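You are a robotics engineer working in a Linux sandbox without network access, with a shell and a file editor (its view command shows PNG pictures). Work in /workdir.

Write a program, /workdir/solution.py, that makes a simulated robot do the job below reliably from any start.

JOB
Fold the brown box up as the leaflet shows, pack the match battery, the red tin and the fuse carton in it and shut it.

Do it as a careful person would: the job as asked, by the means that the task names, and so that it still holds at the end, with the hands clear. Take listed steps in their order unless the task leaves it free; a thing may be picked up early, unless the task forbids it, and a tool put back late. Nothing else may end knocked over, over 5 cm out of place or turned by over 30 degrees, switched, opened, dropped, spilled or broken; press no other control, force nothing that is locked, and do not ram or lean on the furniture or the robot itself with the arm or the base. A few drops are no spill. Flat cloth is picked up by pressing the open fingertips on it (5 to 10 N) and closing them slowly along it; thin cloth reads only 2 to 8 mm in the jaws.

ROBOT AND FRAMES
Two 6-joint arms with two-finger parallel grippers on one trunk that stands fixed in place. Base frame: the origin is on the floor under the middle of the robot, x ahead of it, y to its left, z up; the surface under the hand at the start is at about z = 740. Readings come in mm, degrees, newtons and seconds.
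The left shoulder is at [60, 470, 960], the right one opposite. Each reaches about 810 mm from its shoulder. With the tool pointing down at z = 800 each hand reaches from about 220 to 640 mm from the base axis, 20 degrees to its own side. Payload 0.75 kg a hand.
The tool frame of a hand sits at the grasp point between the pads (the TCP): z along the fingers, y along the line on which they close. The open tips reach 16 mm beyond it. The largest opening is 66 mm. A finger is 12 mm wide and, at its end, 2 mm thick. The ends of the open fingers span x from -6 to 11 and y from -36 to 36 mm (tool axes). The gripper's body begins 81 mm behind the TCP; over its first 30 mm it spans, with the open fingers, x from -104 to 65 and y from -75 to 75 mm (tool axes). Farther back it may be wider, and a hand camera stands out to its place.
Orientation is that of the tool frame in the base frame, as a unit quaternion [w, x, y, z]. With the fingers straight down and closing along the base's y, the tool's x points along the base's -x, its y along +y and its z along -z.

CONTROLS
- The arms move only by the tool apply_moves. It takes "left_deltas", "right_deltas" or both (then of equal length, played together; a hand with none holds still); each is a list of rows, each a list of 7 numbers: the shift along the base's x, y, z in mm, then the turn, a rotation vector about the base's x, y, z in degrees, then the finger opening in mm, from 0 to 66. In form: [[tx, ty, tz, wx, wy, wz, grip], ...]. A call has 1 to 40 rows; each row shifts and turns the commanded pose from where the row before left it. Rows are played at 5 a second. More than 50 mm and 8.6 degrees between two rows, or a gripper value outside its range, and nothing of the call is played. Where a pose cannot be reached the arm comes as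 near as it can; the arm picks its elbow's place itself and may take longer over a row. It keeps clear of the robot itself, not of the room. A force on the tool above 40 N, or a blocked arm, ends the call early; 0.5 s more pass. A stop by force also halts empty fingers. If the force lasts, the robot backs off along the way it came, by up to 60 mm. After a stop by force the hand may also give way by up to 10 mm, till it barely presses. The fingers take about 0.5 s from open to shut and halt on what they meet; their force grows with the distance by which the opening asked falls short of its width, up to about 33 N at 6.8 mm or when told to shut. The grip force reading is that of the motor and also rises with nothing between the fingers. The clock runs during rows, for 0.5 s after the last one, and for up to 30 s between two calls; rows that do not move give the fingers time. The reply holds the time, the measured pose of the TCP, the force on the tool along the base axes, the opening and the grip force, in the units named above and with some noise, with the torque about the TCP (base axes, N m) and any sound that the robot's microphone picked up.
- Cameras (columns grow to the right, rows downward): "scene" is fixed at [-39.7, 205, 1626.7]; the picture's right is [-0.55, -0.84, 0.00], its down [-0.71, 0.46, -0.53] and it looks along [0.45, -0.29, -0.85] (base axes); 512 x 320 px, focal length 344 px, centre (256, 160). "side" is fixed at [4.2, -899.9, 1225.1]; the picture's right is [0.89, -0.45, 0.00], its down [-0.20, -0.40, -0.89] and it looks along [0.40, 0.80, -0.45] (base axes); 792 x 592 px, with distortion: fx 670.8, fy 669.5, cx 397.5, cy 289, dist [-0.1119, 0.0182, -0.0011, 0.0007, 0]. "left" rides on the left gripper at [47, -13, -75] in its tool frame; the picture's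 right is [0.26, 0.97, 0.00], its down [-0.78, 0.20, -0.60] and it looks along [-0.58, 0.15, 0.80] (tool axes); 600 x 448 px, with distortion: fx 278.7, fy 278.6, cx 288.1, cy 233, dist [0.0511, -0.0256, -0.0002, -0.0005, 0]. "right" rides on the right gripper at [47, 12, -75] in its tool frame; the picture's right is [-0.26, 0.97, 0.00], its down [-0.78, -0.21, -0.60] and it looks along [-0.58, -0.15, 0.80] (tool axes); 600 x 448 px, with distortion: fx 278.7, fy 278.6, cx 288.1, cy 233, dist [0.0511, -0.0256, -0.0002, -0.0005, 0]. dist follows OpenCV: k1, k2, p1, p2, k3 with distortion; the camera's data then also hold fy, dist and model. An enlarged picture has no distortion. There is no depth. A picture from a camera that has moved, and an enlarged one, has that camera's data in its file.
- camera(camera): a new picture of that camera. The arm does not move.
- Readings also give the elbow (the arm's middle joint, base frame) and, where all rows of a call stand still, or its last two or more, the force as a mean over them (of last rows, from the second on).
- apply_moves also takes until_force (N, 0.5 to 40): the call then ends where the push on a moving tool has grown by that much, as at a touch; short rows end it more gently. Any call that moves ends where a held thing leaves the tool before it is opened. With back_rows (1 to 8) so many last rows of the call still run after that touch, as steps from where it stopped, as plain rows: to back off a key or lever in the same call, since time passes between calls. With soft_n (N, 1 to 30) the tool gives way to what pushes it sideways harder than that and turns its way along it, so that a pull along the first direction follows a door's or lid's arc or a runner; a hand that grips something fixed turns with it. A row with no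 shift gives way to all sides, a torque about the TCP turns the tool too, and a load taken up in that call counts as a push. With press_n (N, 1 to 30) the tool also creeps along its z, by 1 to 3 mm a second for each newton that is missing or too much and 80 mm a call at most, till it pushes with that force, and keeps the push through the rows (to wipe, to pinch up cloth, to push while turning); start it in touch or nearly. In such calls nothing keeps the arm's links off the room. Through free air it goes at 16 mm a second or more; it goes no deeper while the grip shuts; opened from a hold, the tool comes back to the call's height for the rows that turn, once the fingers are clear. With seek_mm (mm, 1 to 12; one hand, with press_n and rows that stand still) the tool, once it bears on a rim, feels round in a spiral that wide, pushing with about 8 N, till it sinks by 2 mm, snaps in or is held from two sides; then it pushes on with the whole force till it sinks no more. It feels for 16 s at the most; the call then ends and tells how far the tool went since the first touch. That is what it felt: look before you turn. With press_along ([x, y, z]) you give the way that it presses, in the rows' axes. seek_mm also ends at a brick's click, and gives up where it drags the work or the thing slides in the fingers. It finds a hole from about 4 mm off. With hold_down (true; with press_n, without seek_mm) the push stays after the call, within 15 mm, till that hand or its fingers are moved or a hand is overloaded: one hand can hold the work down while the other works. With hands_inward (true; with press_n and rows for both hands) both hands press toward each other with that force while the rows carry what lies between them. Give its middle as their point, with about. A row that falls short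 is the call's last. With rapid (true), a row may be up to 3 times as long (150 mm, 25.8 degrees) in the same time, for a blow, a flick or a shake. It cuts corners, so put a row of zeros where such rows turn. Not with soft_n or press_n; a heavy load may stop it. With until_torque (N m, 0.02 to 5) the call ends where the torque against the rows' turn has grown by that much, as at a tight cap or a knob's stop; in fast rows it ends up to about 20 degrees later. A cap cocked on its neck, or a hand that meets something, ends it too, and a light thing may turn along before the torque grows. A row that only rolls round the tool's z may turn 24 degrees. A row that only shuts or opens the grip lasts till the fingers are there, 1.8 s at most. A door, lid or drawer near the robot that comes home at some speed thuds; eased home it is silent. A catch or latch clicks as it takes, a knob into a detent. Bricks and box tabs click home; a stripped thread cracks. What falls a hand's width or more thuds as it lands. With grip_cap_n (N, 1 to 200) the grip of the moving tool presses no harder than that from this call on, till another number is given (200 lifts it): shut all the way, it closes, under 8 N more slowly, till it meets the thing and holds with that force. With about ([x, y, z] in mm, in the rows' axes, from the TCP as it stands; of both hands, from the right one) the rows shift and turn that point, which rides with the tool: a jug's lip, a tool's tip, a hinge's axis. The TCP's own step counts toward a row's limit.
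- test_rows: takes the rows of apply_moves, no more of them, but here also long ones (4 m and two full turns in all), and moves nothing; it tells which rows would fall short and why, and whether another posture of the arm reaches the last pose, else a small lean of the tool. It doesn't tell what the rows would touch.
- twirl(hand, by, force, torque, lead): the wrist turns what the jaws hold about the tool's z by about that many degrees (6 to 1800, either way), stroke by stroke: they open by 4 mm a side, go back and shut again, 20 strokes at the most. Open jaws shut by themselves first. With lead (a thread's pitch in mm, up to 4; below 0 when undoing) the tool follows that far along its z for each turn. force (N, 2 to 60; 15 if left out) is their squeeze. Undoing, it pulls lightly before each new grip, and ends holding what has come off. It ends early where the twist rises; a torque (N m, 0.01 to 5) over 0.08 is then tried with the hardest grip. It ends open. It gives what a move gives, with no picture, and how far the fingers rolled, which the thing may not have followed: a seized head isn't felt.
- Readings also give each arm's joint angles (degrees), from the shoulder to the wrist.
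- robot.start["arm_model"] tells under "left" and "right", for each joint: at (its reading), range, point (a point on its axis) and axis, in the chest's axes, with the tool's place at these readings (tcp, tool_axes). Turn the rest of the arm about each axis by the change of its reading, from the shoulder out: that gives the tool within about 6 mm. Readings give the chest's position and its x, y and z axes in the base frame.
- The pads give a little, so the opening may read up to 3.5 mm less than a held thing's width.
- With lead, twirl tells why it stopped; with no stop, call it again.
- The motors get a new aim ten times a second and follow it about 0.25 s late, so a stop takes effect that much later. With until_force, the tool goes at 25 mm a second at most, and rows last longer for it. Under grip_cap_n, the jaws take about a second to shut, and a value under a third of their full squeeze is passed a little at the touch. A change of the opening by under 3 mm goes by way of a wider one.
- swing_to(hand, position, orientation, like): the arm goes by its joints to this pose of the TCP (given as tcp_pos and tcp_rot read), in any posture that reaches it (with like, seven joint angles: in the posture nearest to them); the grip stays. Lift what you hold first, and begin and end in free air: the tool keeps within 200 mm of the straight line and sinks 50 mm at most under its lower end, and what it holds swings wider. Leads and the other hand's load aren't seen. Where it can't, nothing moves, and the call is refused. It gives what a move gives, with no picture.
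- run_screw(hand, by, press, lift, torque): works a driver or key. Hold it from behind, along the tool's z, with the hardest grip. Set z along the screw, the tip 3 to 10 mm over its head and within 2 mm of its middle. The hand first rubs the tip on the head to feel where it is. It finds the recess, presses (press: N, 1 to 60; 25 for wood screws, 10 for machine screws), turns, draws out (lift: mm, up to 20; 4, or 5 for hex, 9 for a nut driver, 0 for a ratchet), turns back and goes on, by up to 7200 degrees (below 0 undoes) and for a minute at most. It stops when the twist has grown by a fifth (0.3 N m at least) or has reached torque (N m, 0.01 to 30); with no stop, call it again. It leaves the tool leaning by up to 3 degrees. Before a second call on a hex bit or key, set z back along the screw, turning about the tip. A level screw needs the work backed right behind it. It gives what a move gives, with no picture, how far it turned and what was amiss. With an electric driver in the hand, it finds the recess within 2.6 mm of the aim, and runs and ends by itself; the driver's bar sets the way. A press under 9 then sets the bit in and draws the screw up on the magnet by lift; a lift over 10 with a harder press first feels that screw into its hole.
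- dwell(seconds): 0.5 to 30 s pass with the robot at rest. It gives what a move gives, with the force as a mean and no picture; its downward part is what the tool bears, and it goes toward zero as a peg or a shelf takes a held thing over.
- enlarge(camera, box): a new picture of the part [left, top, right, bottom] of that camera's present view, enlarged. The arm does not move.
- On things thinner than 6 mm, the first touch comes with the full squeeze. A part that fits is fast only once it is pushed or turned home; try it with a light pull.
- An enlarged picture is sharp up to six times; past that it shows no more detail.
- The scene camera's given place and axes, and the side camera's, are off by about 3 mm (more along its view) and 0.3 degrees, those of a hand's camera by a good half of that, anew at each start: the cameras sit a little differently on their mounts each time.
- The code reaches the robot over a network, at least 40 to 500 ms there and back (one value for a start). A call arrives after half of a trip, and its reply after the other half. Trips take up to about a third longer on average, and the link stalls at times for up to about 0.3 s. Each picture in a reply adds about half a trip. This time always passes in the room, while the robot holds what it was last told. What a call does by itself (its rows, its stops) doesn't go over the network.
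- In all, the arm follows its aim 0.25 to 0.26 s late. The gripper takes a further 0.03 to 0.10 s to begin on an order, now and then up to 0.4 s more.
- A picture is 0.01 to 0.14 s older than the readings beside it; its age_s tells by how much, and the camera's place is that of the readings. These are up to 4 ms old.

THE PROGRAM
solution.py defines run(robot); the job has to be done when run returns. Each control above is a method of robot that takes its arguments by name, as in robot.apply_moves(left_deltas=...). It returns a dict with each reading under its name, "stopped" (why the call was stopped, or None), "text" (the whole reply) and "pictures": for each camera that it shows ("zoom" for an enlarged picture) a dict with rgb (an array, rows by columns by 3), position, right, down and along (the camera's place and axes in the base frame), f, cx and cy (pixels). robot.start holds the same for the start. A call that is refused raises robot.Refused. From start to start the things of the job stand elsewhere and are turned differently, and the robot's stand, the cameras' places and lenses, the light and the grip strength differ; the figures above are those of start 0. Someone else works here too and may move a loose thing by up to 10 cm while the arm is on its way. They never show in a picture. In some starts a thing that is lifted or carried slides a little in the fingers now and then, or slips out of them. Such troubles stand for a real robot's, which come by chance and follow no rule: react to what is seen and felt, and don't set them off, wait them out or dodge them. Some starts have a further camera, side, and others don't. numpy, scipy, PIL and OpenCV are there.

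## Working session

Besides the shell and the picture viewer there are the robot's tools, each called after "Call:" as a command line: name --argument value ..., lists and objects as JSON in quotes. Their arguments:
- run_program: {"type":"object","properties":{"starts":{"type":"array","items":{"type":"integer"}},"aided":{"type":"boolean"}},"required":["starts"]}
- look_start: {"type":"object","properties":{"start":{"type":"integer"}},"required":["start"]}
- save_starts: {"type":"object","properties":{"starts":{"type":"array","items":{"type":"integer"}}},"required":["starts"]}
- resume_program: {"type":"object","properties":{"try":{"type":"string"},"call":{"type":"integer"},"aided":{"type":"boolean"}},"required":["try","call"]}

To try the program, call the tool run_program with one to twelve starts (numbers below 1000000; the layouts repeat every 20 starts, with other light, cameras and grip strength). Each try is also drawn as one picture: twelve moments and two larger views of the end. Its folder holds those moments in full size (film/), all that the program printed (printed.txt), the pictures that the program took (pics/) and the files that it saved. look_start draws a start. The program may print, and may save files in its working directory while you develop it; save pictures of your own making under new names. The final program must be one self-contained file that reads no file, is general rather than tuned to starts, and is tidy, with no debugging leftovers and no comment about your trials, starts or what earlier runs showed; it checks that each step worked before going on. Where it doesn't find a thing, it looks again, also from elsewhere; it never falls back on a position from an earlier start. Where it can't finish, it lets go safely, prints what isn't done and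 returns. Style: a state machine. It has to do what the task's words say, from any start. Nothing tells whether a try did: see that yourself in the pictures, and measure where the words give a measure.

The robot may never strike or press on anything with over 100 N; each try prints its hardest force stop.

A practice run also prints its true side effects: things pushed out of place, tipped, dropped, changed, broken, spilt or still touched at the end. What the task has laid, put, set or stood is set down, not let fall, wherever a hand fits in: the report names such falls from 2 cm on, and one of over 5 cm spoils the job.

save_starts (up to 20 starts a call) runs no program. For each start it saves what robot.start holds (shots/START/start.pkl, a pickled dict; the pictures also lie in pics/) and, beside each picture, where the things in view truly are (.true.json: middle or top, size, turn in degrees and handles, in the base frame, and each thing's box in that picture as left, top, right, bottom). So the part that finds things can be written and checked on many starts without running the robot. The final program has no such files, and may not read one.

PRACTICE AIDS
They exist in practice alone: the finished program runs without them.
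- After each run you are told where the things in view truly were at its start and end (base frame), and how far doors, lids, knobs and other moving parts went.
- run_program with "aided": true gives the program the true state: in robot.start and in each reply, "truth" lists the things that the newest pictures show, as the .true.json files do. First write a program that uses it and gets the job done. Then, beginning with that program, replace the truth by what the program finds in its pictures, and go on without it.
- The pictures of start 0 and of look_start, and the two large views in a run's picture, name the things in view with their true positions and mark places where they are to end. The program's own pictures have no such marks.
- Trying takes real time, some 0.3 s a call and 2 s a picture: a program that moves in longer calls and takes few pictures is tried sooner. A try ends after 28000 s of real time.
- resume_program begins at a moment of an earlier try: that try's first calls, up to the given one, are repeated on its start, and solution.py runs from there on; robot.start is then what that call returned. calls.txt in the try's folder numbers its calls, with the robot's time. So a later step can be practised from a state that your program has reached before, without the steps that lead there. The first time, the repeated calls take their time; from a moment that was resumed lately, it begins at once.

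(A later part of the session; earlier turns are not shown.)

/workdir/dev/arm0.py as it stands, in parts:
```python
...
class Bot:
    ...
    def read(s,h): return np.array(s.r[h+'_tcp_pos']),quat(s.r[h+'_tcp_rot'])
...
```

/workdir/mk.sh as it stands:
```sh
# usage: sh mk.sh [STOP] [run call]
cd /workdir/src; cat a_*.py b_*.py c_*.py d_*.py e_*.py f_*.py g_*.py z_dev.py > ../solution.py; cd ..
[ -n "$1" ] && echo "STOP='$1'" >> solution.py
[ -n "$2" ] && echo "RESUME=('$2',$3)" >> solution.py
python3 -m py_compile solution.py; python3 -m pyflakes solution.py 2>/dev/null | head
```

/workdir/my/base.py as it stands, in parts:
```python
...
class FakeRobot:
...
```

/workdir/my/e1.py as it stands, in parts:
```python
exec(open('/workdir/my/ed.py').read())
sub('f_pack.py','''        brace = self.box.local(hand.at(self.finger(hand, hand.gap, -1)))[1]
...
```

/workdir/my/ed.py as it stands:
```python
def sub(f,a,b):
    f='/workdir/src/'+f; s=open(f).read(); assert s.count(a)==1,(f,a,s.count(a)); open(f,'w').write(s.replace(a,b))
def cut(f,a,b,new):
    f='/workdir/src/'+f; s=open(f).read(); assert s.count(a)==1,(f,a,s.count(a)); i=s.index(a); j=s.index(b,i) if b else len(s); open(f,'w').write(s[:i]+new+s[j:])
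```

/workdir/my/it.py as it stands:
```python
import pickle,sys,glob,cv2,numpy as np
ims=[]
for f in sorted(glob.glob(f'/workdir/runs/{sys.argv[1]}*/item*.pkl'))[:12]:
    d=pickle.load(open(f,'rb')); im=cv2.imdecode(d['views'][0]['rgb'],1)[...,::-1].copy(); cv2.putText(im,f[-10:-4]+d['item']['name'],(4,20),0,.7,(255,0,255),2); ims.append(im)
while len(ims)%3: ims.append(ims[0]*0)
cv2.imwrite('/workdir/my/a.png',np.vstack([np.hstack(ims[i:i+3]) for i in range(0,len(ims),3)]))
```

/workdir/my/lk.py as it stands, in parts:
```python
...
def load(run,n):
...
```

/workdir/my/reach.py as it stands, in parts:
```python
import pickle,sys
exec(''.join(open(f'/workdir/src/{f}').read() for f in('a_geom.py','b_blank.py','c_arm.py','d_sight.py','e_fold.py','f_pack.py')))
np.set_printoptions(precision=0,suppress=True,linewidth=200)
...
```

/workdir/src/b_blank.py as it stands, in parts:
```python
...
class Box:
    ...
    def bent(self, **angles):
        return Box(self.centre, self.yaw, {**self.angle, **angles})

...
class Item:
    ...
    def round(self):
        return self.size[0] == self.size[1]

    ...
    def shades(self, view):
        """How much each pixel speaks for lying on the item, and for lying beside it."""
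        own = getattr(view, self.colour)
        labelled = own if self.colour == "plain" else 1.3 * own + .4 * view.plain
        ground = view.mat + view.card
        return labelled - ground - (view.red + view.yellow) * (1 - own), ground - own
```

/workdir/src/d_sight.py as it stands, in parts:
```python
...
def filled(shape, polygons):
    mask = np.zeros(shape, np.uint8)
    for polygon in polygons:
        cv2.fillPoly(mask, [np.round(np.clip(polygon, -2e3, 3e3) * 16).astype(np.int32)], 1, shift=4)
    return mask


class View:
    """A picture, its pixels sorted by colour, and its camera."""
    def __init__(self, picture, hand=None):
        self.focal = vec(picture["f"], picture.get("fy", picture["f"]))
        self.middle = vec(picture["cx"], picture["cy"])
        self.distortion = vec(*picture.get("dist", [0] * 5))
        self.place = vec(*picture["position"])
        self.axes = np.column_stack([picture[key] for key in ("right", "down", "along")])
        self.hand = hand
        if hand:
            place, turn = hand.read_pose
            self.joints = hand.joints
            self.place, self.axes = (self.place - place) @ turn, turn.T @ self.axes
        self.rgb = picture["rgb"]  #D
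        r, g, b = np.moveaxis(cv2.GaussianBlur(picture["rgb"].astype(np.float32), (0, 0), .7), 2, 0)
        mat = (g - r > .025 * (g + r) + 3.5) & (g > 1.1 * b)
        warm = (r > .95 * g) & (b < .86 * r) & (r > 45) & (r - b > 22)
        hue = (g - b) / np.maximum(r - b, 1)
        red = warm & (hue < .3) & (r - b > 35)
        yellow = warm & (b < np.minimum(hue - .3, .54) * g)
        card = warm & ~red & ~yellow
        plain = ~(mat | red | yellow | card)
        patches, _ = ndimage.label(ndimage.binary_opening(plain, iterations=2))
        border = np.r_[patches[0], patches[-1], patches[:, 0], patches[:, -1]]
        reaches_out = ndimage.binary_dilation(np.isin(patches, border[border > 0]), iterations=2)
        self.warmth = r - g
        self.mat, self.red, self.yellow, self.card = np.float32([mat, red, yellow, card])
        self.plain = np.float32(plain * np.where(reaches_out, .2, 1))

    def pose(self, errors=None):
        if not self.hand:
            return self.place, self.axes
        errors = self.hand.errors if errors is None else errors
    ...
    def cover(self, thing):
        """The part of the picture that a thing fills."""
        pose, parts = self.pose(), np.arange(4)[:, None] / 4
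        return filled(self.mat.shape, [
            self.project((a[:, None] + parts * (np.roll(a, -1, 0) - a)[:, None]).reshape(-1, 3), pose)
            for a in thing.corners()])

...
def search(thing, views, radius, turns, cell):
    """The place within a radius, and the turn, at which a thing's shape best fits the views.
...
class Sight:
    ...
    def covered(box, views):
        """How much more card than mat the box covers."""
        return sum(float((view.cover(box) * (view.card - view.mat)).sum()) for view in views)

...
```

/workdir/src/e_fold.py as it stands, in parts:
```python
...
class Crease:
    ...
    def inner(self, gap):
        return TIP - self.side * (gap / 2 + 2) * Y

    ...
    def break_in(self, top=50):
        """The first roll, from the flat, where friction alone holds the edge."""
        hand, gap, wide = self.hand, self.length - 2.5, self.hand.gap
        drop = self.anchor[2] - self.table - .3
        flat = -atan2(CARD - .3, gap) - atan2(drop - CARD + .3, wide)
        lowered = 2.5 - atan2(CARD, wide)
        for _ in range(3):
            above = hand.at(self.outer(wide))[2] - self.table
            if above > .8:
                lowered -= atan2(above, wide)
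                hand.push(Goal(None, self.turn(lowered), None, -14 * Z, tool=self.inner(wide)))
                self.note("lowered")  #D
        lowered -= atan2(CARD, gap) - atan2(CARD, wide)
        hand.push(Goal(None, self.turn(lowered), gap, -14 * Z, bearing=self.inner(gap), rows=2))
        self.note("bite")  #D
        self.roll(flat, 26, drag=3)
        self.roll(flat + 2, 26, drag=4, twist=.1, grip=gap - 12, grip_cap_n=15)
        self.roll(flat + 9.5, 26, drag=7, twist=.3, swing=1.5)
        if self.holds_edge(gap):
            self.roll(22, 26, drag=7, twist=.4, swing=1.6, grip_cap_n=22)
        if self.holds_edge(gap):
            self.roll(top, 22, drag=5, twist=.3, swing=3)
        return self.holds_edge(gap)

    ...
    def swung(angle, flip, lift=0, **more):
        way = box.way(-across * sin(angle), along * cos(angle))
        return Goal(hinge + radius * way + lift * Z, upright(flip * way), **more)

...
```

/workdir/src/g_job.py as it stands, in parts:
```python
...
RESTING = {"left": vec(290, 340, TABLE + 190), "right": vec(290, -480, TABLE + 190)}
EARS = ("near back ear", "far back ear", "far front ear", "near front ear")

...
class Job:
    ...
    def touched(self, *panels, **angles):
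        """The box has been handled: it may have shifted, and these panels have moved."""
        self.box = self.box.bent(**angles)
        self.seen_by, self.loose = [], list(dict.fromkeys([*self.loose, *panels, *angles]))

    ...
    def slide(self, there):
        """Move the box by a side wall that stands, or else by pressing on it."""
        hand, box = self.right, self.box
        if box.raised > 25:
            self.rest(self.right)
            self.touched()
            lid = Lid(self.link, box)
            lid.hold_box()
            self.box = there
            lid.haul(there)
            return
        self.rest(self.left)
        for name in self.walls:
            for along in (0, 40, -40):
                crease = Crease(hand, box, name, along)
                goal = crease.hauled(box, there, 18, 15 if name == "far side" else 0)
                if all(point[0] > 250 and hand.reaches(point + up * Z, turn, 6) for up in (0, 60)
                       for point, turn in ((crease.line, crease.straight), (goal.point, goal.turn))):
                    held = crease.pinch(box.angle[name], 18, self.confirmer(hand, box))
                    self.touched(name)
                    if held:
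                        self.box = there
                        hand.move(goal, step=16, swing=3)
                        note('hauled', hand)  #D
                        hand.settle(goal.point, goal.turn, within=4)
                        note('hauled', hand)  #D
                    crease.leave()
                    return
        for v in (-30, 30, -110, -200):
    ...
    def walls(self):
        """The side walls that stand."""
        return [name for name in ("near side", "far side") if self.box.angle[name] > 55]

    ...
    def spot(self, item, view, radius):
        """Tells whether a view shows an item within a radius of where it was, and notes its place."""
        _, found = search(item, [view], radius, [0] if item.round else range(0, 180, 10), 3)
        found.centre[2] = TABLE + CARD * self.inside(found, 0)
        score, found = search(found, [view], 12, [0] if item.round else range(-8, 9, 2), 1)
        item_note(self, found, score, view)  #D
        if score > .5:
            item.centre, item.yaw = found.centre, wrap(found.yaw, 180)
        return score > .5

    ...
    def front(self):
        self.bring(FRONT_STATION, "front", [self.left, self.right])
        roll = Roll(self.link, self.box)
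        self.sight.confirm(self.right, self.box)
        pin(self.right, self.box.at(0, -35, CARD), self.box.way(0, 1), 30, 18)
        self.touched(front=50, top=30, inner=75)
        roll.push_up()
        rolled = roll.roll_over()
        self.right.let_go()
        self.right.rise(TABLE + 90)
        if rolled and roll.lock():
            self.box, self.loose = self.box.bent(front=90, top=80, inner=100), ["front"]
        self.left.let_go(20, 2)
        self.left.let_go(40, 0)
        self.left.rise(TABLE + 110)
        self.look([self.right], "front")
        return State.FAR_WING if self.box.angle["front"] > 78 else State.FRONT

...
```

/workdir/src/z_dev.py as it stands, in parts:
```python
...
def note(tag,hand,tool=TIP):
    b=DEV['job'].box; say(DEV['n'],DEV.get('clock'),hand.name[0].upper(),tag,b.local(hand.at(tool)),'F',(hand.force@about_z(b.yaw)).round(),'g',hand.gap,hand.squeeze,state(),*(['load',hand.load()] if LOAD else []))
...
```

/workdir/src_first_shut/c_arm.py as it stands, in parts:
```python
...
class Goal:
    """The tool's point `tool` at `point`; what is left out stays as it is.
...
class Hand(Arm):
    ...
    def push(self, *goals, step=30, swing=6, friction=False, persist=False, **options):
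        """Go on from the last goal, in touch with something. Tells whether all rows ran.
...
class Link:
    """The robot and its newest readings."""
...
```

View /workdir/my/a.png

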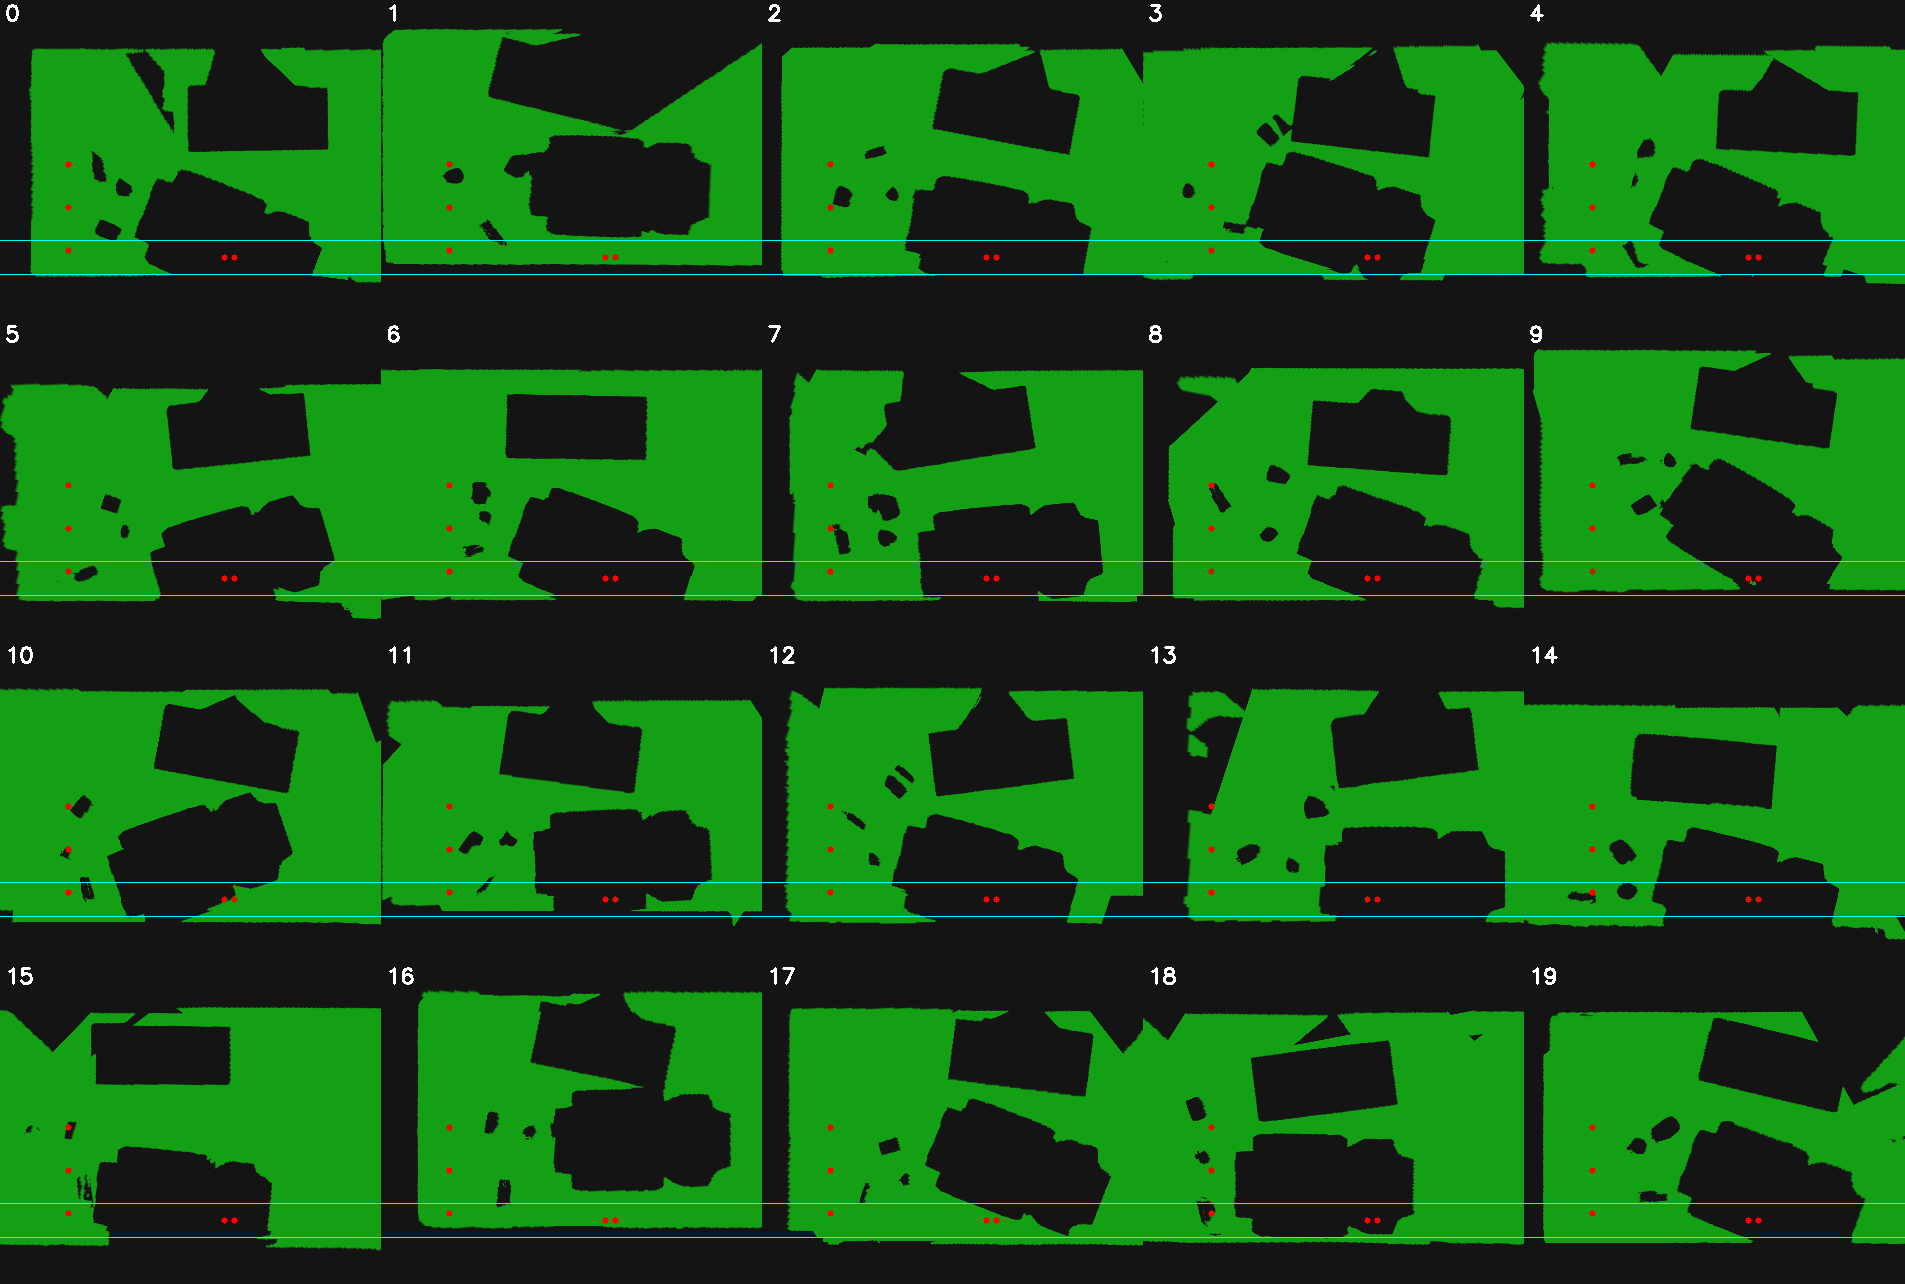

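```bash
cd /workdir && python3 - <<'E'
exec(open('/workdir/my/ed.py').read())
sub('d_sight.py','''        self.plain = np.float32(plain * np.where(reaches_out, .2, 1))
''','''        self.plain = np.float32(plain * np.where(reaches_out, .2, 1))
        self.pale = np.float32(card & (b > .7 * r))
        hull = cv2.convexHull(np.argwhere(ndimage.binary_opening(mat, iterations=2))[:, ::-1].astype(np.int32))
        self.table = filled(mat.shape, [] if hull is None else [hull[:, 0]])
''')
sub('d_sight.py','''        """How much more card than mat the box covers."""
        return sum(float((view.cover(box) * (view.card - view.mat)).sum()) for view in views)''','''        """How much more card than mat the box covers; beside the table the floor may look like card."""
        return sum(float((view.cover(box) * view.table * (view.card - view.mat)).sum()) for view in views)''')
cut('b_blank.py','''        own = getattr(view, self.colour)''',None,'''        own = getattr(view, self.colour)
        labelled = own if self.colour == "plain" else 1.3 * own + .4 * view.plain
        ground = view.mat + view.card
        return labelled + 1.4 * view.pale - ground - (view.red + view.yellow) * (1 - own), ground - own
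''')
sub('g_job.py','''                    self.touched(name)
                    if held:''','''                    self.touched()
                    if held:''')
sub('g_job.py','''            self.box, self.loose = self.box.bent(front=90, top=80, inner=100), ["front"]
''','''            self.box = self.box.bent(front=90, top=80, inner=100, **dict.fromkeys(SIDES, 90))
            self.loose = ["front"]
''')
sub('g_job.py','''for name in ("near side", "far side") if self''','''for name in SIDES if self''')
sub('g_job.py','''EARS = (''','''SIDES = ("near side", "far side")
EARS = (''')
sub('e_fold.py','''        self.note("bite")  #D
''','''        self.note("bite")  #D
        if hand.gap > self.length + .5:
            hand.push(Goal(force=-6 * Z, bearing=self.inner(gap)), Goal(force=-6 * Z, bearing=self.inner(gap)))
            self.note("eased")  #D
''')
E
cat > my/re.py <<'E'
__name__='x'
exec(open('/workdir/my/lk.py').read())
def short(n): return ''.join(w[0] for w in n.split()) if ' ' in n else n
for run in sys.argv[1:]:
  for f in sorted(glob.glob(f'/workdir/runs/{run}*/look*.pkl'))[1:]:
    n=int(f[-6:-4]); L,views,sight=load(run,n)
    if not L['loose'] or not L['box']: continue
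    box=Box(**L['box']); T=L['truth'][1]
    for k,v in T.items(): box.angle[k]=v if abs(v)>1 else 0
    line=f'{run} {n}'
    for name in L['loose']:
        line+=f" | {short(name)} true {T.get(name,0):.0f} was {L['box']['angle'][name]:.0f} now {sight.swung(box,views,name,L['guess']['angle'][name]).angle[name]:.0f}"
    print(line)
E
python3 my/re.py 086 087 080
cat > my/ri.py <<'E'
__name__='x'
exec(open('/workdir/my/lk.py').read())
for run in sys.argv[1:]:
  d=sorted(glob.glob(f'/workdir/runs/{run}*'))[0]; link=Link(FakeRobot(pickle.load(open(d+'/start.pkl','rb'))))
  for f in sorted(glob.glob(d+'/item*.pkl')):
    L=pickle.load(open(f,'rb')); link.left.errors,link.right.errors=L['errors']; s=L['views'][0]
    v=View(dict(rgb=cv2.imdecode(s['rgb'],1),f=1,cx=0,cy=0,position=[0,0,0],right=X,down=Y,along=Z))
    for k in('focal','middle','distortion','place','axes','joints'): setattr(v,k,s[k])
    v.hand=link.left; it=Item(**L['item']); line=f'{run} {f[-6:-4]} {it.colour:6}'
    for name,size,col in (("b",(96,34,19),"plain"),("t",(50,50,22),"red"),("c",(62,42,21),"yellow")):
        o=Item(name,size,col,(0,0),it.centre.copy(),0)
        _,g=search(o,[v],130,[0] if o.round else range(0,180,10),3); sc,g=search(g,[v],12,[0] if o.round else range(-8,9,2),1)
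        line+=f' | {name} {sc:.2f} {g.centre[:2].round()}'+('*' if col==it.colour else ' ')
    print(line)
E
python3 my/ri.py 086 087 080
```

```text
Traceback (most recent call last):
  File "/workdir/my/re.py", line 2, in <module>
    exec(open('/workdir/my/lk.py').read())
  File "<string>", line 2, in <module>
  File "<string>", line 1, in <module>
  File "/workdir/my/re.py", line 2, in <module>
    exec(open('/workdir/my/lk.py').read())
  File "<string>", line 2, in <module>
  File "<string>", line 1, in <module>
AttributeError: module 'x' has no attribute 'compile' (consider renaming '/workdir/my/re.py' if it has the same name as a library you intended to import)
Traceback (most recent call last):
  File "/workdir/my/ri.py", line 2, in <module>
    exec(open('/workdir/my/lk.py').read())
  File "<string>", line 2, in <module>
  File "<string>", line 1, in <module>
  File "/workdir/my/re.py", line 2, in <module>
    exec(open('/workdir/my/lk.py').read())
  File "<string>", line 2, in <module>
  File "<string>", line 1, in <module>
AttributeError: module 'x' has no attribute 'compile' (consider renaming '/workdir/my/re.py' if it has the same name as a library you intended to import)
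```

```bash
cd /workdir && mv my/re.py my/relook.py; rm -rf my/__pycache__; python3 my/relook.py 086 087 080; python3 my/ri.py 086 087 080
```

```text
086 8 | fs true 81 was 81 now 78
086 9 | fs true 81 was 81 now 78
086 10 | ns true 82 was 82 now 78
086 11 | ns true 82 was 82 now 78
086 13 | ns true 83 was 83 now 78
086 14 | inner true 43 was 43 now 39
086 15 | ns true 83 was 83 now 78
086 16 | front true 90 was 90 now 90
086 17 | fw true 84 was 84 now 78
086 18 | ns true 90 was 90 now 84
086 19 | nw true 87 was 87 now 78
086 20 | flap true 72 was 72 now 66
086 21 | ns true 90 was 90 now 90
086 29 | back true 43 was 43 now 42 | lid true 17 was 17 now 18
087 8 | fs true 81 was 81 now 78
087 9 | fs true 81 was 81 now 78
087 10 | ns true 1 was 1 now 6
087 11 | ns true 80 was 80 now 78
087 12 | ns true 80 was 80 now 78
087 14 | inner true 42 was 42 now 42
087 15 | ns true 80 was 80 now 78
087 16 | front true 90 was 90 now 84
087 17 | fw true 95 was 95 now 90
080 2 | ns true 90 was 90 now 84
080 3 | nw true 86 was 86 now 78
080 4 | ns true 89 was 89 now 89
080 5 | flap true 70 was 70 now 66
086 03 plain  | b 0.91 [385. 146.]* | t 0.76 [349.  19.]  | c 0.48 [376. 159.] 
086 04 red    | b 0.31 [434. 125.]  | t 0.89 [348.  20.]* | c 0.29 [419. 126.] 
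086 05 yellow | b 0.36 [ 421. -151.]  | t 0.31 [ 597. -144.]  | c 0.94 [518. -45.]*
086 06 yellow | b 0.30 [524. 166.]  | t 0.24 [453. -56.]  | c 0.98 [424.  63.]*
086 22 plain  | b 0.93 [375. 269.]* | t 0.64 [383. 410.]  | c 0.64 [391. 410.] 
086 23 red    | b 0.68 [521. 410.]  | t 0.85 [531. 269.]* | c 0.63 [542. 410.] 
086 24 yellow | b 0.55 [233. 406.]  | t 0.66 [309. 409.]  | c 0.94 [269. 268.]*
086 26 plain  | b 0.84 [366.  14.]* | t 0.85 [318.  66.]  | c 1.06 [398.  77.] 
086 27 red    | b 0.83 [367.  14.]  | t 0.87 [318.  67.]* | c 1.05 [397.  77.] 
086 28 yellow | b 0.83 [366.  14.]  | t 0.89 [318.  66.]  | c 1.06 [397.  77.]*
087 03 plain  | b 0.89 [328. 100.]* | t 0.43 [305. 101.]  | c 0.47 [313. 101.] 
087 04 yellow | b 0.30 [635. 240.]  | t 0.88 [510.  13.]  | c 0.95 [539. 126.]*
087 05 red    | b 0.30 [599. 136.]  | t 0.88 [512.   8.]* | c 0.27 [ 534. -122.] 
087 06 red    | b 0.30 [540. 188.]  | t 0.89 [445.  79.]* | c 0.28 [524. 191.] 
080 07 plain  | b 0.89 [604. 143.]* | t 0.45 [599. 167.]  | c 0.48 [598. 159.] 
080 08 plain  | b 0.91 [529. 186.]* | t 0.44 [524. 211.]  | c 0.50 [526. 202.] 
080 09 red    | b 0.49 [701. -79.]  | t 0.84 [601.  32.]* | c 0.51 [696. -68.] 
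080 10 red    | b 0.32 [403.  -0.]  | t 0.59 [486. 125.]* | c 0.53 [377. 265.] 
080 11 yellow | b 0.33 [467. 375.]  | t 0.28 [443. 367.]  | c 0.68 [380. 268.]*
080 12 plain  | b 0.84 [354.   5.]* | t 0.74 [324.  51.]  | c 0.89 [405.  62.] 
080 13 red    | b 0.84 [354.   5.]  | t 0.72 [324.  51.]* | c 0.89 [406.  62.] 
080 14 yellow | b 0.84 [353.   5.]  | t 0.71 [324.  52.]  | c 0.89 [405.  62.]*
```

```bash
cd /workdir && python3 - <<'E'
exec(open('/workdir/my/ed.py').read())
sub('b_blank.py','1.3 * own + .4 * view.plain','1.45 * own + .2 * view.plain')
sub('b_blank.py','1.4 * view.pale','.65 * view.pale')
E
python3 my/ri.py 086 087 080;  python3 my/ri.py 084 | head -12; python3 my/it.py 080
```

```text
086 03 plain  | b 0.91 [385. 146.]* | t 0.71 [349.  21.]  | c 0.40 [376. 159.] 
086 04 red    | b 0.31 [434. 125.]  | t 0.91 [348.  20.]* | c 0.27 [419. 126.] 
086 05 yellow | b 0.32 [ 416. -136.]  | t 0.23 [ 597. -139.]  | c 1.01 [518. -45.]*
086 06 yellow | b 0.30 [524. 166.]  | t 0.22 [453. -56.]  | c 1.05 [424.  63.]*
086 22 plain  | b 0.93 [375. 269.]* | t 0.35 [353. 268.]  | c 0.39 [392. 267.] 
086 23 red    | b 0.29 [567. 141.]  | t 0.88 [531. 269.]* | c 0.30 [495. 410.] 
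086 24 yellow | b 0.47 [234. 406.]  | t 0.32 [242. 409.]  | c 1.02 [269. 268.]*
086 26 plain  | b 0.82 [366.  14.]* | t 0.88 [318.  66.]  | c 1.13 [398.  77.] 
086 27 red    | b 0.81 [367.  14.]  | t 0.90 [318.  67.]* | c 1.12 [397.  77.] 
086 28 yellow | b 0.82 [366.  14.]  | t 0.92 [318.  66.]  | c 1.13 [397.  77.]*
087 03 plain  | b 0.87 [328. 100.]* | t 0.34 [304. 100.]  | c 0.37 [312.  98.] 
087 04 yellow | b 0.30 [635. 240.]  | t 0.89 [510.  13.]  | c 1.02 [539. 126.]*
087 05 red    | b 0.30 [599. 136.]  | t 0.89 [512.   8.]* | c 0.26 [ 534. -122.] 
087 06 red    | b 0.30 [540. 188.]  | t 0.90 [445.  79.]* | c 0.26 [524. 191.] 
080 07 plain  | b 0.86 [604. 143.]* | t 0.33 [599.  33.]  | c 0.38 [598. 159.] 
080 08 plain  | b 0.90 [529. 186.]* | t 0.36 [524. 211.]  | c 0.41 [525. 202.] 
080 09 red    | b 0.33 [494. -62.]  | t 0.87 [601.  32.]* | c 0.27 [512. -63.] 
080 10 red    | b 0.32 [403.  -0.]  | t 0.61 [486. 125.]* | c 0.56 [377. 265.] 
080 11 yellow | b 0.33 [467. 375.]  | t 0.25 [443. 367.]  | c 0.76 [380. 268.]*
080 12 plain  | b 0.80 [354.   5.]* | t 0.77 [324.  51.]  | c 0.97 [405.  62.] 
080 13 red    | b 0.80 [354.   5.]  | t 0.74 [324.  51.]* | c 0.96 [406.  62.] 
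080 14 yellow | b 0.80 [353.   5.]  | t 0.74 [324.  52.]  | c 0.96 [405.  62.]*
084 03 yellow | b 0.91 [385. 148.]  | t 0.69 [348.  19.]  | c 0.39 [376. 160.]*
084 04 yellow | b 0.92 [385. 147.]  | t 0.77 [350.  21.]  | c 0.40 [377. 159.]*
084 05 yellow | b 0.92 [385. 147.]  | t 0.34 [373. 169.]  | c 0.40 [378. 160.]*
084 06 yellow | b 0.92 [385. 147.]  | t 0.70 [349.  21.]  | c 0.40 [393. 134.]*
084 07 plain  | b 0.92 [385. 147.]* | t 0.74 [349.  21.]  | c 0.40 [378. 160.] 
084 08 yellow | b 0.31 [467. 263.]  | t 0.24 [455. 239.]  | c 0.27 [463. 246.]*
084 09 yellow | b 0.29 [614.  67.]  | t 0.23 [588.  66.]  | c 1.03 [519. -45.]*
084 10 yellow | b 0.29 [601.  84.]  | t 0.23 [586.  64.]  | c 1.02 [519. -45.]*
084 11 yellow | b 0.29 [598.  30.]  | t 0.23 [572.  29.]  | c 1.00 [518. -45.]*
084 12 red    | b 0.31 [469. 256.]  | t 0.23 [457. 231.]* | c 0.27 [465. 239.] 
084 13 red    | b 0.31 [427. 139.]  | t 0.90 [348.  20.]* | c 0.27 [422. 122.] 
084 14 yellow | b 0.35 [ 417. -179.]  | t 0.23 [ 345. -271.]  | c 0.98 [518. -45.]*
```

View /workdir/my/a.png

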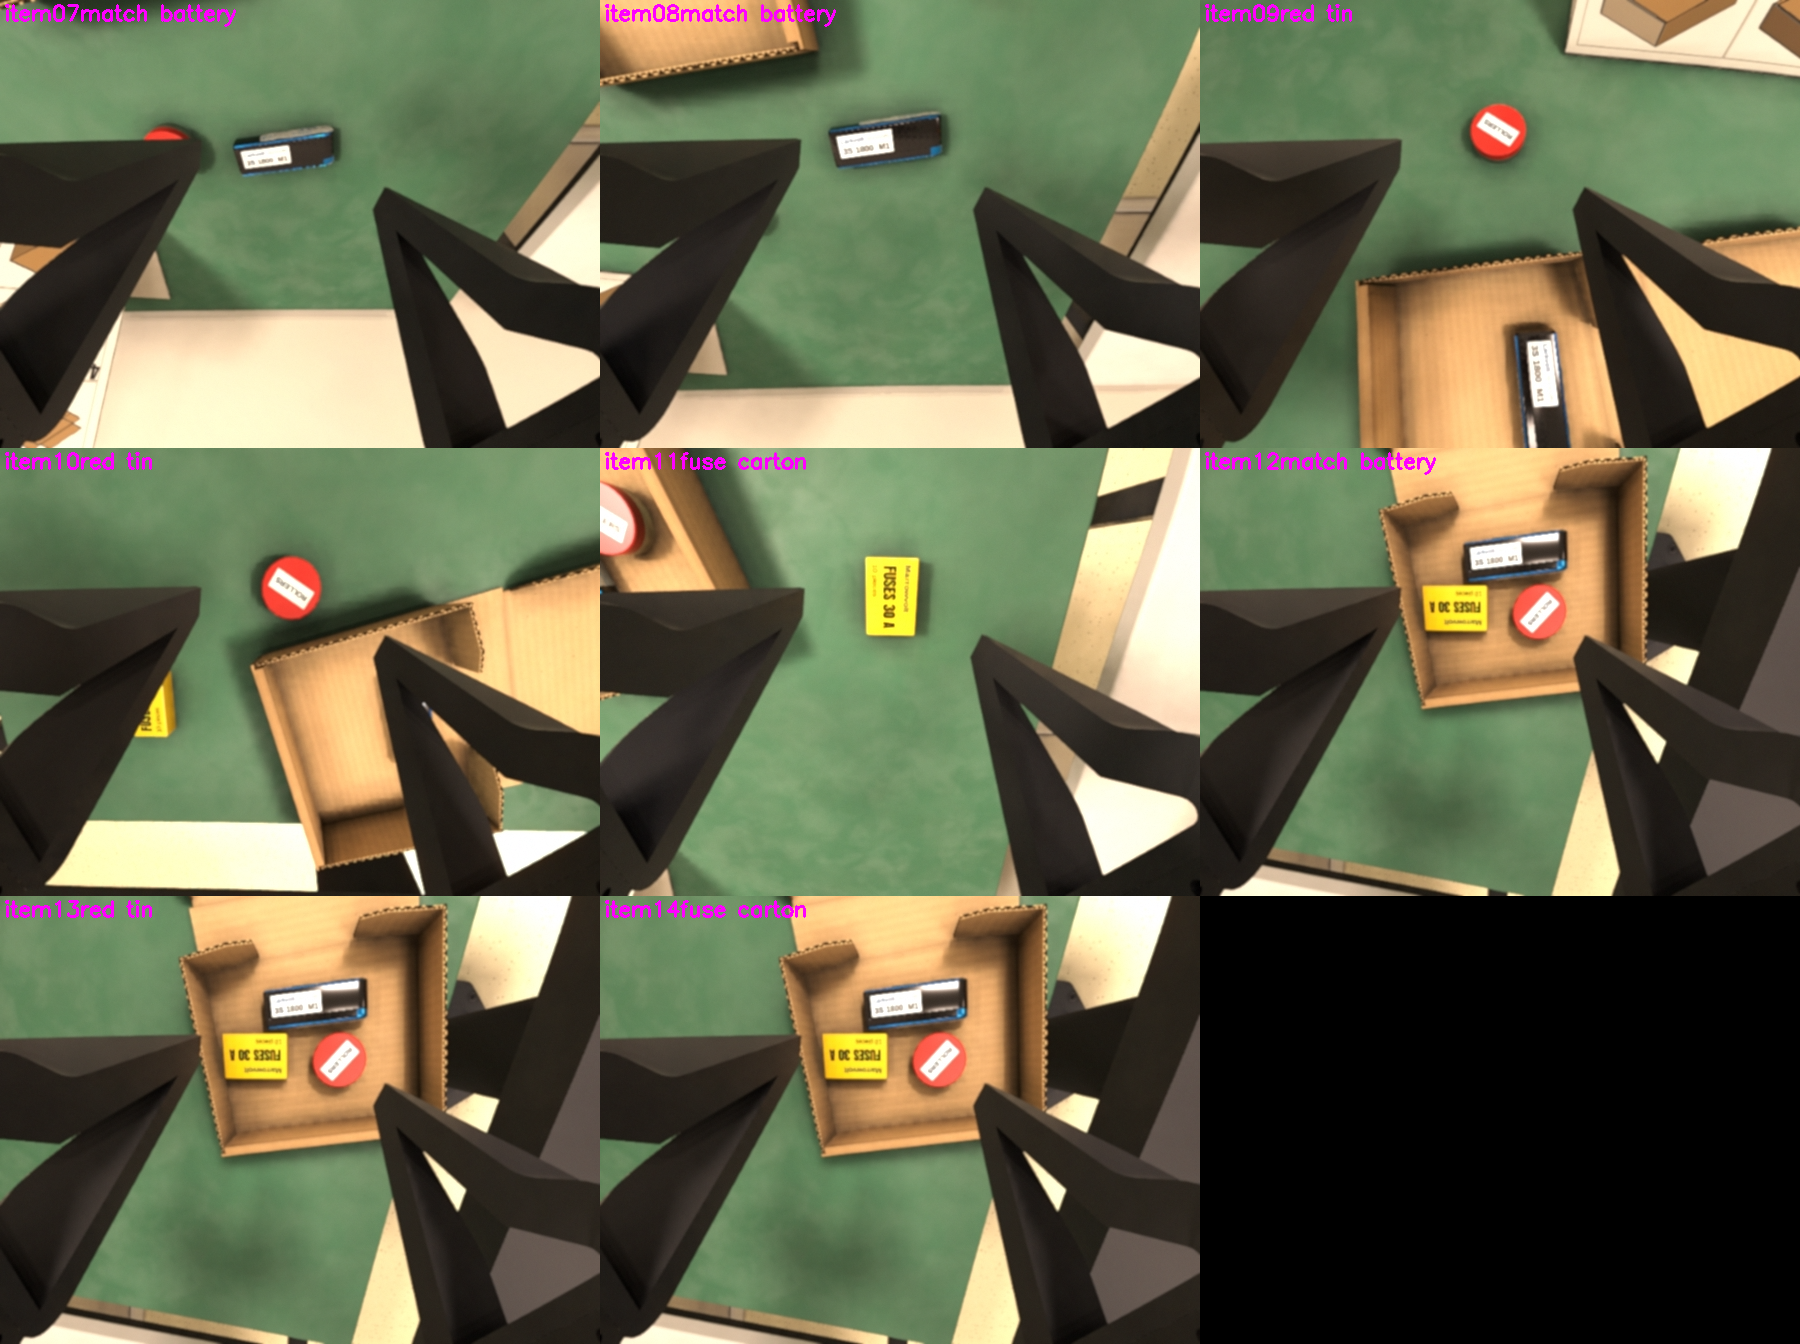

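```bash
cd /workdir && sed -i 's/if score > .5:/if score > .55:/; s/return score > .5$/return score > .55/' src/g_job.py && grep -n "score > " src/g_job.py && sh mk.sh
```

```text
227:        if score > .55:
229:        return score > .55
```

Call:
run_program --starts '[38,25,34]' --aided true

```text
start 38: the program ran to its end; ended at 1341 s after 889 calls; force stops 0; side effects: none; picture: runs/088_start38/film.png
truly, at the start (base frame, mm): brown box middle [356.0, -1.0, 741.0], turned 179.0 degrees; match battery middle [269.0, 285.0, 749.0], turned -75.0 degrees; brown box inside top [356.0, -3.0, 743.0], turned 179.0 degrees; red tin middle [438.0, 291.0, 751.0], turned 45.0 degrees; fuse carton middle [584.0, 311.0, 750.0], turned -160.0 degrees; brown box inner wall middle [358.0, 169.0, 741.0], turned to -0.0 degrees (shut 90.0, open 0.0); brown box right side middle [229.0, 1.0, 741.0], turned to 0.0 degrees (shut 90.0, open 0.0); brown box wall top middle [357.0, 140.0, 741.0], turned to -0.0 degrees (shut 90.0, open 0.0); brown box right front ear middle [230.0, 113.0, 741.0], turned to -0.0 degrees (shut 90.0, open 0.0); brown box front wall middle [357.0, 111.0, 741.0], turned to -0.0 degrees (shut 90.0, open 0.0); brown box right back ear middle [228.0, -111.0, 741.0], turned to 0.0 degrees (shut 90.0, open 0.0); brown box back wall middle [354.0, -113.0, 741.0], turned to -0.0 degrees (shut 90.0, open 0.0); brown box left front ear middle [484.0, 110.0, 741.0], turned to -0.0 degrees (shut 90.0, open 0.0); brown box left side middle [483.0, -2.0, 741.0], turned to 0.0 degrees (shut 90.0, open 0.0); brown box right lid wing middle [236.0, -222.0, 741.0], turned to 0.0 degrees (shut 90.0, open 0.0); brown box left back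 ear middle [481.0, -114.0, 741.0], turned to 0.0 degrees (shut 90.0, open 0.0)
truly, at the end (base frame, mm): brown box middle [355.0, 24.0, 742.0], turned -173.0 degrees; match battery middle [235.0, 197.0, 749.0], turned -70.0 degrees; brown box inside top [356.0, 23.0, 743.0], turned -173.0 degrees; red tin middle [438.0, 291.0, 751.0], turned 45.0 degrees; fuse carton middle [584.0, 311.0, 750.0], turned -160.0 degrees; brown box wall top middle [345.0, 107.0, 793.0], turned to 79.8 degrees (shut 90.0, open 0.0); brown box front wall middle [344.0, 110.0, 767.0], turned to 89.5 degrees (shut 90.0, open 0.0); brown box inner wall middle [345.0, 103.0, 769.0], turned to 99.2 degrees (shut 90.0, open 0.0); brown box right side middle [254.0, 12.0, 767.0], turned to 89.6 degrees (shut 90.0, open 0.0); brown box lid flap middle [394.0, -281.0, 762.0], turned to 71.3 degrees (shut 90.0, open 0.0); brown box right lid wing middle [288.0, -208.0, 761.0], turned to 92.9 degrees (shut 90.0, open 0.0); brown box left side middle [457.0, 37.0, 767.0], turned to 88.7 degrees (shut 90.0, open 0.0); brown box right back ear middle [293.0, -71.0, 767.0], turned to 83.0 degrees (shut 90.0, open 0.0); brown box lid middle [383.0, -193.0, 741.0], turned to 0.0 degrees (shut 90.0, open 0.0); brown box left lid wing middle [479.0, -184.0, 761.0], turned to 92.2 degrees (shut 90.0, open 0.0); brown box left back ear middle [439.0, -52.0, 768.0], turned to 83.5 degrees (shut 90.0, open 0.0)
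truly, parts that move: brown box inner wall turns from 90 (shut) to 0 (open) degrees: -0 at the start, -0 to 124.1 on the way, 99.2 at the end; brown box right side turns from 90 (shut) to 0 (open) degrees: 0 at the start, 0 to 145.4 on the way, 89.6 at the end; brown box wall top turns from 90 (shut) to 0 (open) degrees: -0 at the start, -7.9 to 81.9 on the way, 79.8 at the end; brown box right front ear turns from 90 (shut) to 0 (open) degrees: -0 at the start, -17.4 to 160.2 on the way, 89.6 at the end; brown box front wall turns from 90 (shut) to 0 (open) degrees: -0 at the start, -4.1 to 90.7 on the way, 89.5 at the end; brown box right back ear turns from 90 (shut) to 0 (open) degrees: 0 at the start, -17.5 to 160.2 on the way, 83 at the end; brown box back wall turns from 90 (shut) to 0 (open) degrees: -0 at the start, -1.5 to 0.7 on the way, -0 at the end; brown box left front ear turns from 90 (shut) to 0 (open) degrees: -0 at the start, -14.8 to 161.7 on the way, 89.6 at the end

start 25: the program ran to its end; ended at 1227 s after 648 calls; force stops 3, the hardest at 44 N; side effects: none; picture: runs/088_start25/film.png
truly, at the start (base frame, mm): brown box middle [286.0, -191.0, 741.0], turned -164.0 degrees; match battery middle [261.0, 189.0, 749.0], turned 19.0 degrees; brown box inside top [287.0, -193.0, 743.0], turned -164.0 degrees; red tin middle [385.0, 86.0, 751.0], turned -81.0 degrees; fuse carton middle [470.0, 131.0, 750.0], turned 71.0 degrees; brown box left side middle [409.0, -156.0, 741.0], turned to 0.0 degrees (shut 90.0, open 0.0); brown box left back ear middle [440.0, -263.0, 741.0], turned to 0.0 degrees (shut 90.0, open 0.0); brown box left front ear middle [377.0, -48.0, 741.0], turned to -0.0 degrees (shut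 90.0, open 0.0); brown box back wall middle [318.0, -299.0, 741.0], turned to -0.0 degrees (shut 90.0, open 0.0); brown box front wall middle [255.0, -83.0, 741.0], turned to -0.0 degrees (shut 90.0, open 0.0); brown box wall top middle [247.0, -56.0, 741.0], turned to -0.0 degrees (shut 90.0, open 0.0); brown box inner wall middle [239.0, -28.0, 741.0], turned to -0.0 degrees (shut 90.0, open 0.0); brown box left lid wing middle [461.0, -372.0, 741.0], turned to 0.0 degrees (shut 90.0, open 0.0); brown box lid middle [348.0, -402.0, 741.0], turned to 0.0 degrees (shut 90.0, open 0.0); leaflet middle [687.0, -252.0, 873.0], turned -84.0 degrees; brown box right lid wing middle [237.0, -438.0, 741.0], turned to 0.0 degrees (shut 90.0, open 0.0)
truly, at the end (base frame, mm): brown box middle [353.0, 64.0, 741.0], turned -173.0 degrees; match battery middle [357.0, 26.0, 752.0], turned 96.0 degrees; brown box inside top [353.0, 62.0, 743.0], turned -173.0 degrees; red tin middle [307.0, 83.0, 754.0], turned -82.0 degrees; fuse carton middle [386.0, 88.0, 753.0], turned 7.0 degrees; brown box wall top middle [343.0, 146.0, 793.0], turned to 89.5 degrees (shut 90.0, open 0.0); brown box front wall middle [342.0, 150.0, 767.0], turned to 89.4 degrees (shut 90.0, open 0.0); brown box right front ear middle [271.0, 137.0, 767.0], turned to 89.6 degrees (shut 90.0, open 0.0); brown box inner wall middle [343.0, 143.0, 768.0], turned to 89.7 degrees (shut 90.0, open 0.0); brown box lid flap middle [344.0, 139.0, 769.0], turned to 89.3 degrees (shut 90.0, open 0.0); brown box left front ear middle [414.0, 155.0, 767.0], turned to 89.6 degrees (shut 90.0, open 0.0); brown box lid middle [354.0, 59.0, 791.0], turned to 90.9 degrees (shut 90.0, open 0.0); brown box right lid wing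 middle [258.0, 50.0, 771.0], turned to 92.1 degrees (shut 90.0, open 0.0); brown box right side middle [252.0, 51.0, 767.0], turned to 89.3 degrees (shut 90.0, open 0.0); brown box left lid wing middle [449.0, 73.0, 771.0], turned to 92.5 degrees (shut 90.0, open 0.0); brown box left side middle [454.0, 76.0, 767.0], turned to 89.6 degrees (shut 90.0, open 0.0)
truly, parts that move: brown box left side turns from 90 (shut) to 0 (open) degrees: 0 at the start, 0 to 143.8 on the way, 89.6 at the end; brown box left back ear turns from 90 (shut) to 0 (open) degrees: 0 at the start, -14.4 to 162 on the way, 89.6 at the end; brown box left front ear turns from 90 (shut) to 0 (open) degrees: -0 at the start, -14.3 to 162.1 on the way, 89.6 at the end; brown box back wall turns from 90 (shut) to 0 (open) degrees: -0 at the start, -1.5 to 90.5 on the way, 90 at the end; brown box front wall turns from 90 (shut) to 0 (open) degrees: -0 at the start, -2.3 to 91.3 on the way, 89.4 at the end; brown box wall top turns from 90 (shut) to 0 (open) degrees: -0 at the start, -0.7 to 91.8 on the way, 89.5 at the end; brown box inner wall turns from 90 (shut) to 0 (open) degrees: -0 at the start, -0 to 122.2 on the way, 89.7 at the end; brown box left lid wing turns from 90 (shut) to 0 (open) degrees: 0 at the start, 0 to 172 on the way, 92.5 at the end
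The box is folded, packed and shut.

start 34: the program ran to its end; ended at 1098 s after 607 calls; force stops 0; side effects: none; picture: runs/088_start34/film.png
truly, at the start (base frame, mm): brown box middle [288.0, -121.0, 741.0], turned 166.0 degrees; match battery middle [254.0, 297.0, 749.0], turned -5.0 degrees; brown box inside top [288.0, -123.0, 743.0], turned 166.0 degrees; red tin middle [275.0, 155.0, 751.0], turned 15.0 degrees; fuse carton middle [390.0, 178.0, 750.0], turned 43.0 degrees; brown box left side middle [411.0, -152.0, 741.0], turned to 0.0 degrees (shut 90.0, open 0.0); brown box left front ear middle [439.0, -43.0, 741.0], turned to -0.0 degrees (shut 90.0, open 0.0); brown box left back ear middle [384.0, -261.0, 741.0], turned to 0.0 degrees (shut 90.0, open 0.0); brown box front wall middle [316.0, -12.0, 741.0], turned to -0.0 degrees (shut 90.0, open 0.0); brown box back wall middle [260.0, -230.0, 741.0], turned to -0.0 degrees (shut 90.0, open 0.0); leaflet middle [632.0, -68.0, 873.0], turned -95.0 degrees; brown box wall top middle [323.0, 16.0, 741.0], turned to -0.0 degrees (shut 90.0, open 0.0); brown box inner wall middle [330.0, 43.0, 741.0], turned to -0.0 degrees (shut 90.0, open 0.0); brown box left lid wing middle [346.0, -366.0, 741.0], turned to 0.0 degrees (shut 90.0, open 0.0); brown box right side middle [165.0, -90.0, 741.0], turned to 0.0 degrees (shut 90.0, open 0.0); brown box lid middle [234.0, -333.0, 741.0], turned to 0.0 degrees (shut 90.0, open 0.0)
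truly, at the end (base frame, mm): brown box middle [352.0, 53.0, 741.0], turned -173.0 degrees; match battery middle [358.0, 15.0, 752.0], turned -83.0 degrees; brown box inside top [352.0, 52.0, 743.0], turned -173.0 degrees; red tin middle [309.0, 70.0, 754.0], turned 14.0 degrees; fuse carton middle [390.0, 82.0, 753.0], turned 11.0 degrees; brown box wall top middle [341.0, 136.0, 793.0], turned to 87.1 degrees (shut 90.0, open 0.0); brown box front wall middle [341.0, 139.0, 767.0], turned to 89.4 degrees (shut 90.0, open 0.0); brown box inner wall middle [342.0, 132.0, 768.0], turned to 92.1 degrees (shut 90.0, open 0.0); brown box right front ear middle [269.0, 127.0, 767.0], turned to 89.6 degrees (shut 90.0, open 0.0); brown box lid flap middle [342.0, 128.0, 772.0], turned to 87.3 degrees (shut 90.0, open 0.0); brown box left front ear middle [413.0, 145.0, 767.0], turned to 89.6 degrees (shut 90.0, open 0.0); brown box lid middle [353.0, 46.0, 793.0], turned to 92.3 degrees (shut 90.0, open 0.0); brown box right lid wing middle [257.0, 37.0, 773.0], turned to 93.0 degrees (shut 90.0, open 0.0); brown box right side middle [251.0, 40.0, 767.0], turned to 89.3 degrees (shut 90.0, open 0.0); brown box left lid wing middle [448.0, 62.0, 773.0], turned to 92.1 degrees (shut 90.0, open 0.0); brown box left side middle [453.0, 66.0, 767.0], turned to 89.4 degrees (shut 90.0, open 0.0)
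truly, parts that move: brown box left side turns from 90 (shut) to 0 (open) degrees: 0 at the start, 0 to 141.1 on the way, 89.4 at the end; brown box left front ear turns from 90 (shut) to 0 (open) degrees: -0 at the start, -9.1 to 161.8 on the way, 89.6 at the end; brown box left back ear turns from 90 (shut) to 0 (open) degrees: 0 at the start, -9.2 to 161.9 on the way, 89.4 at the end; brown box front wall turns from 90 (shut) to 0 (open) degrees: -0 at the start, -3.2 to 90.6 on the way, 89.4 at the end; brown box back wall turns from 90 (shut) to 0 (open) degrees: -0 at the start, -1.5 to 90.5 on the way, 87.5 at the end; brown box wall top turns from 90 (shut) to 0 (open) degrees: -0 at the start, -0.7 to 89.4 on the way, 87.1 at the end; brown box inner wall turns from 90 (shut) to 0 (open) degrees: -0 at the start, -0 to 122.1 on the way, 92.1 at the end; brown box left lid wing turns from 90 (shut) to 0 (open) degrees: 0 at the start, 0 to 172 on the way, 92.1 at the end
The box is folded, packed and shut.
```

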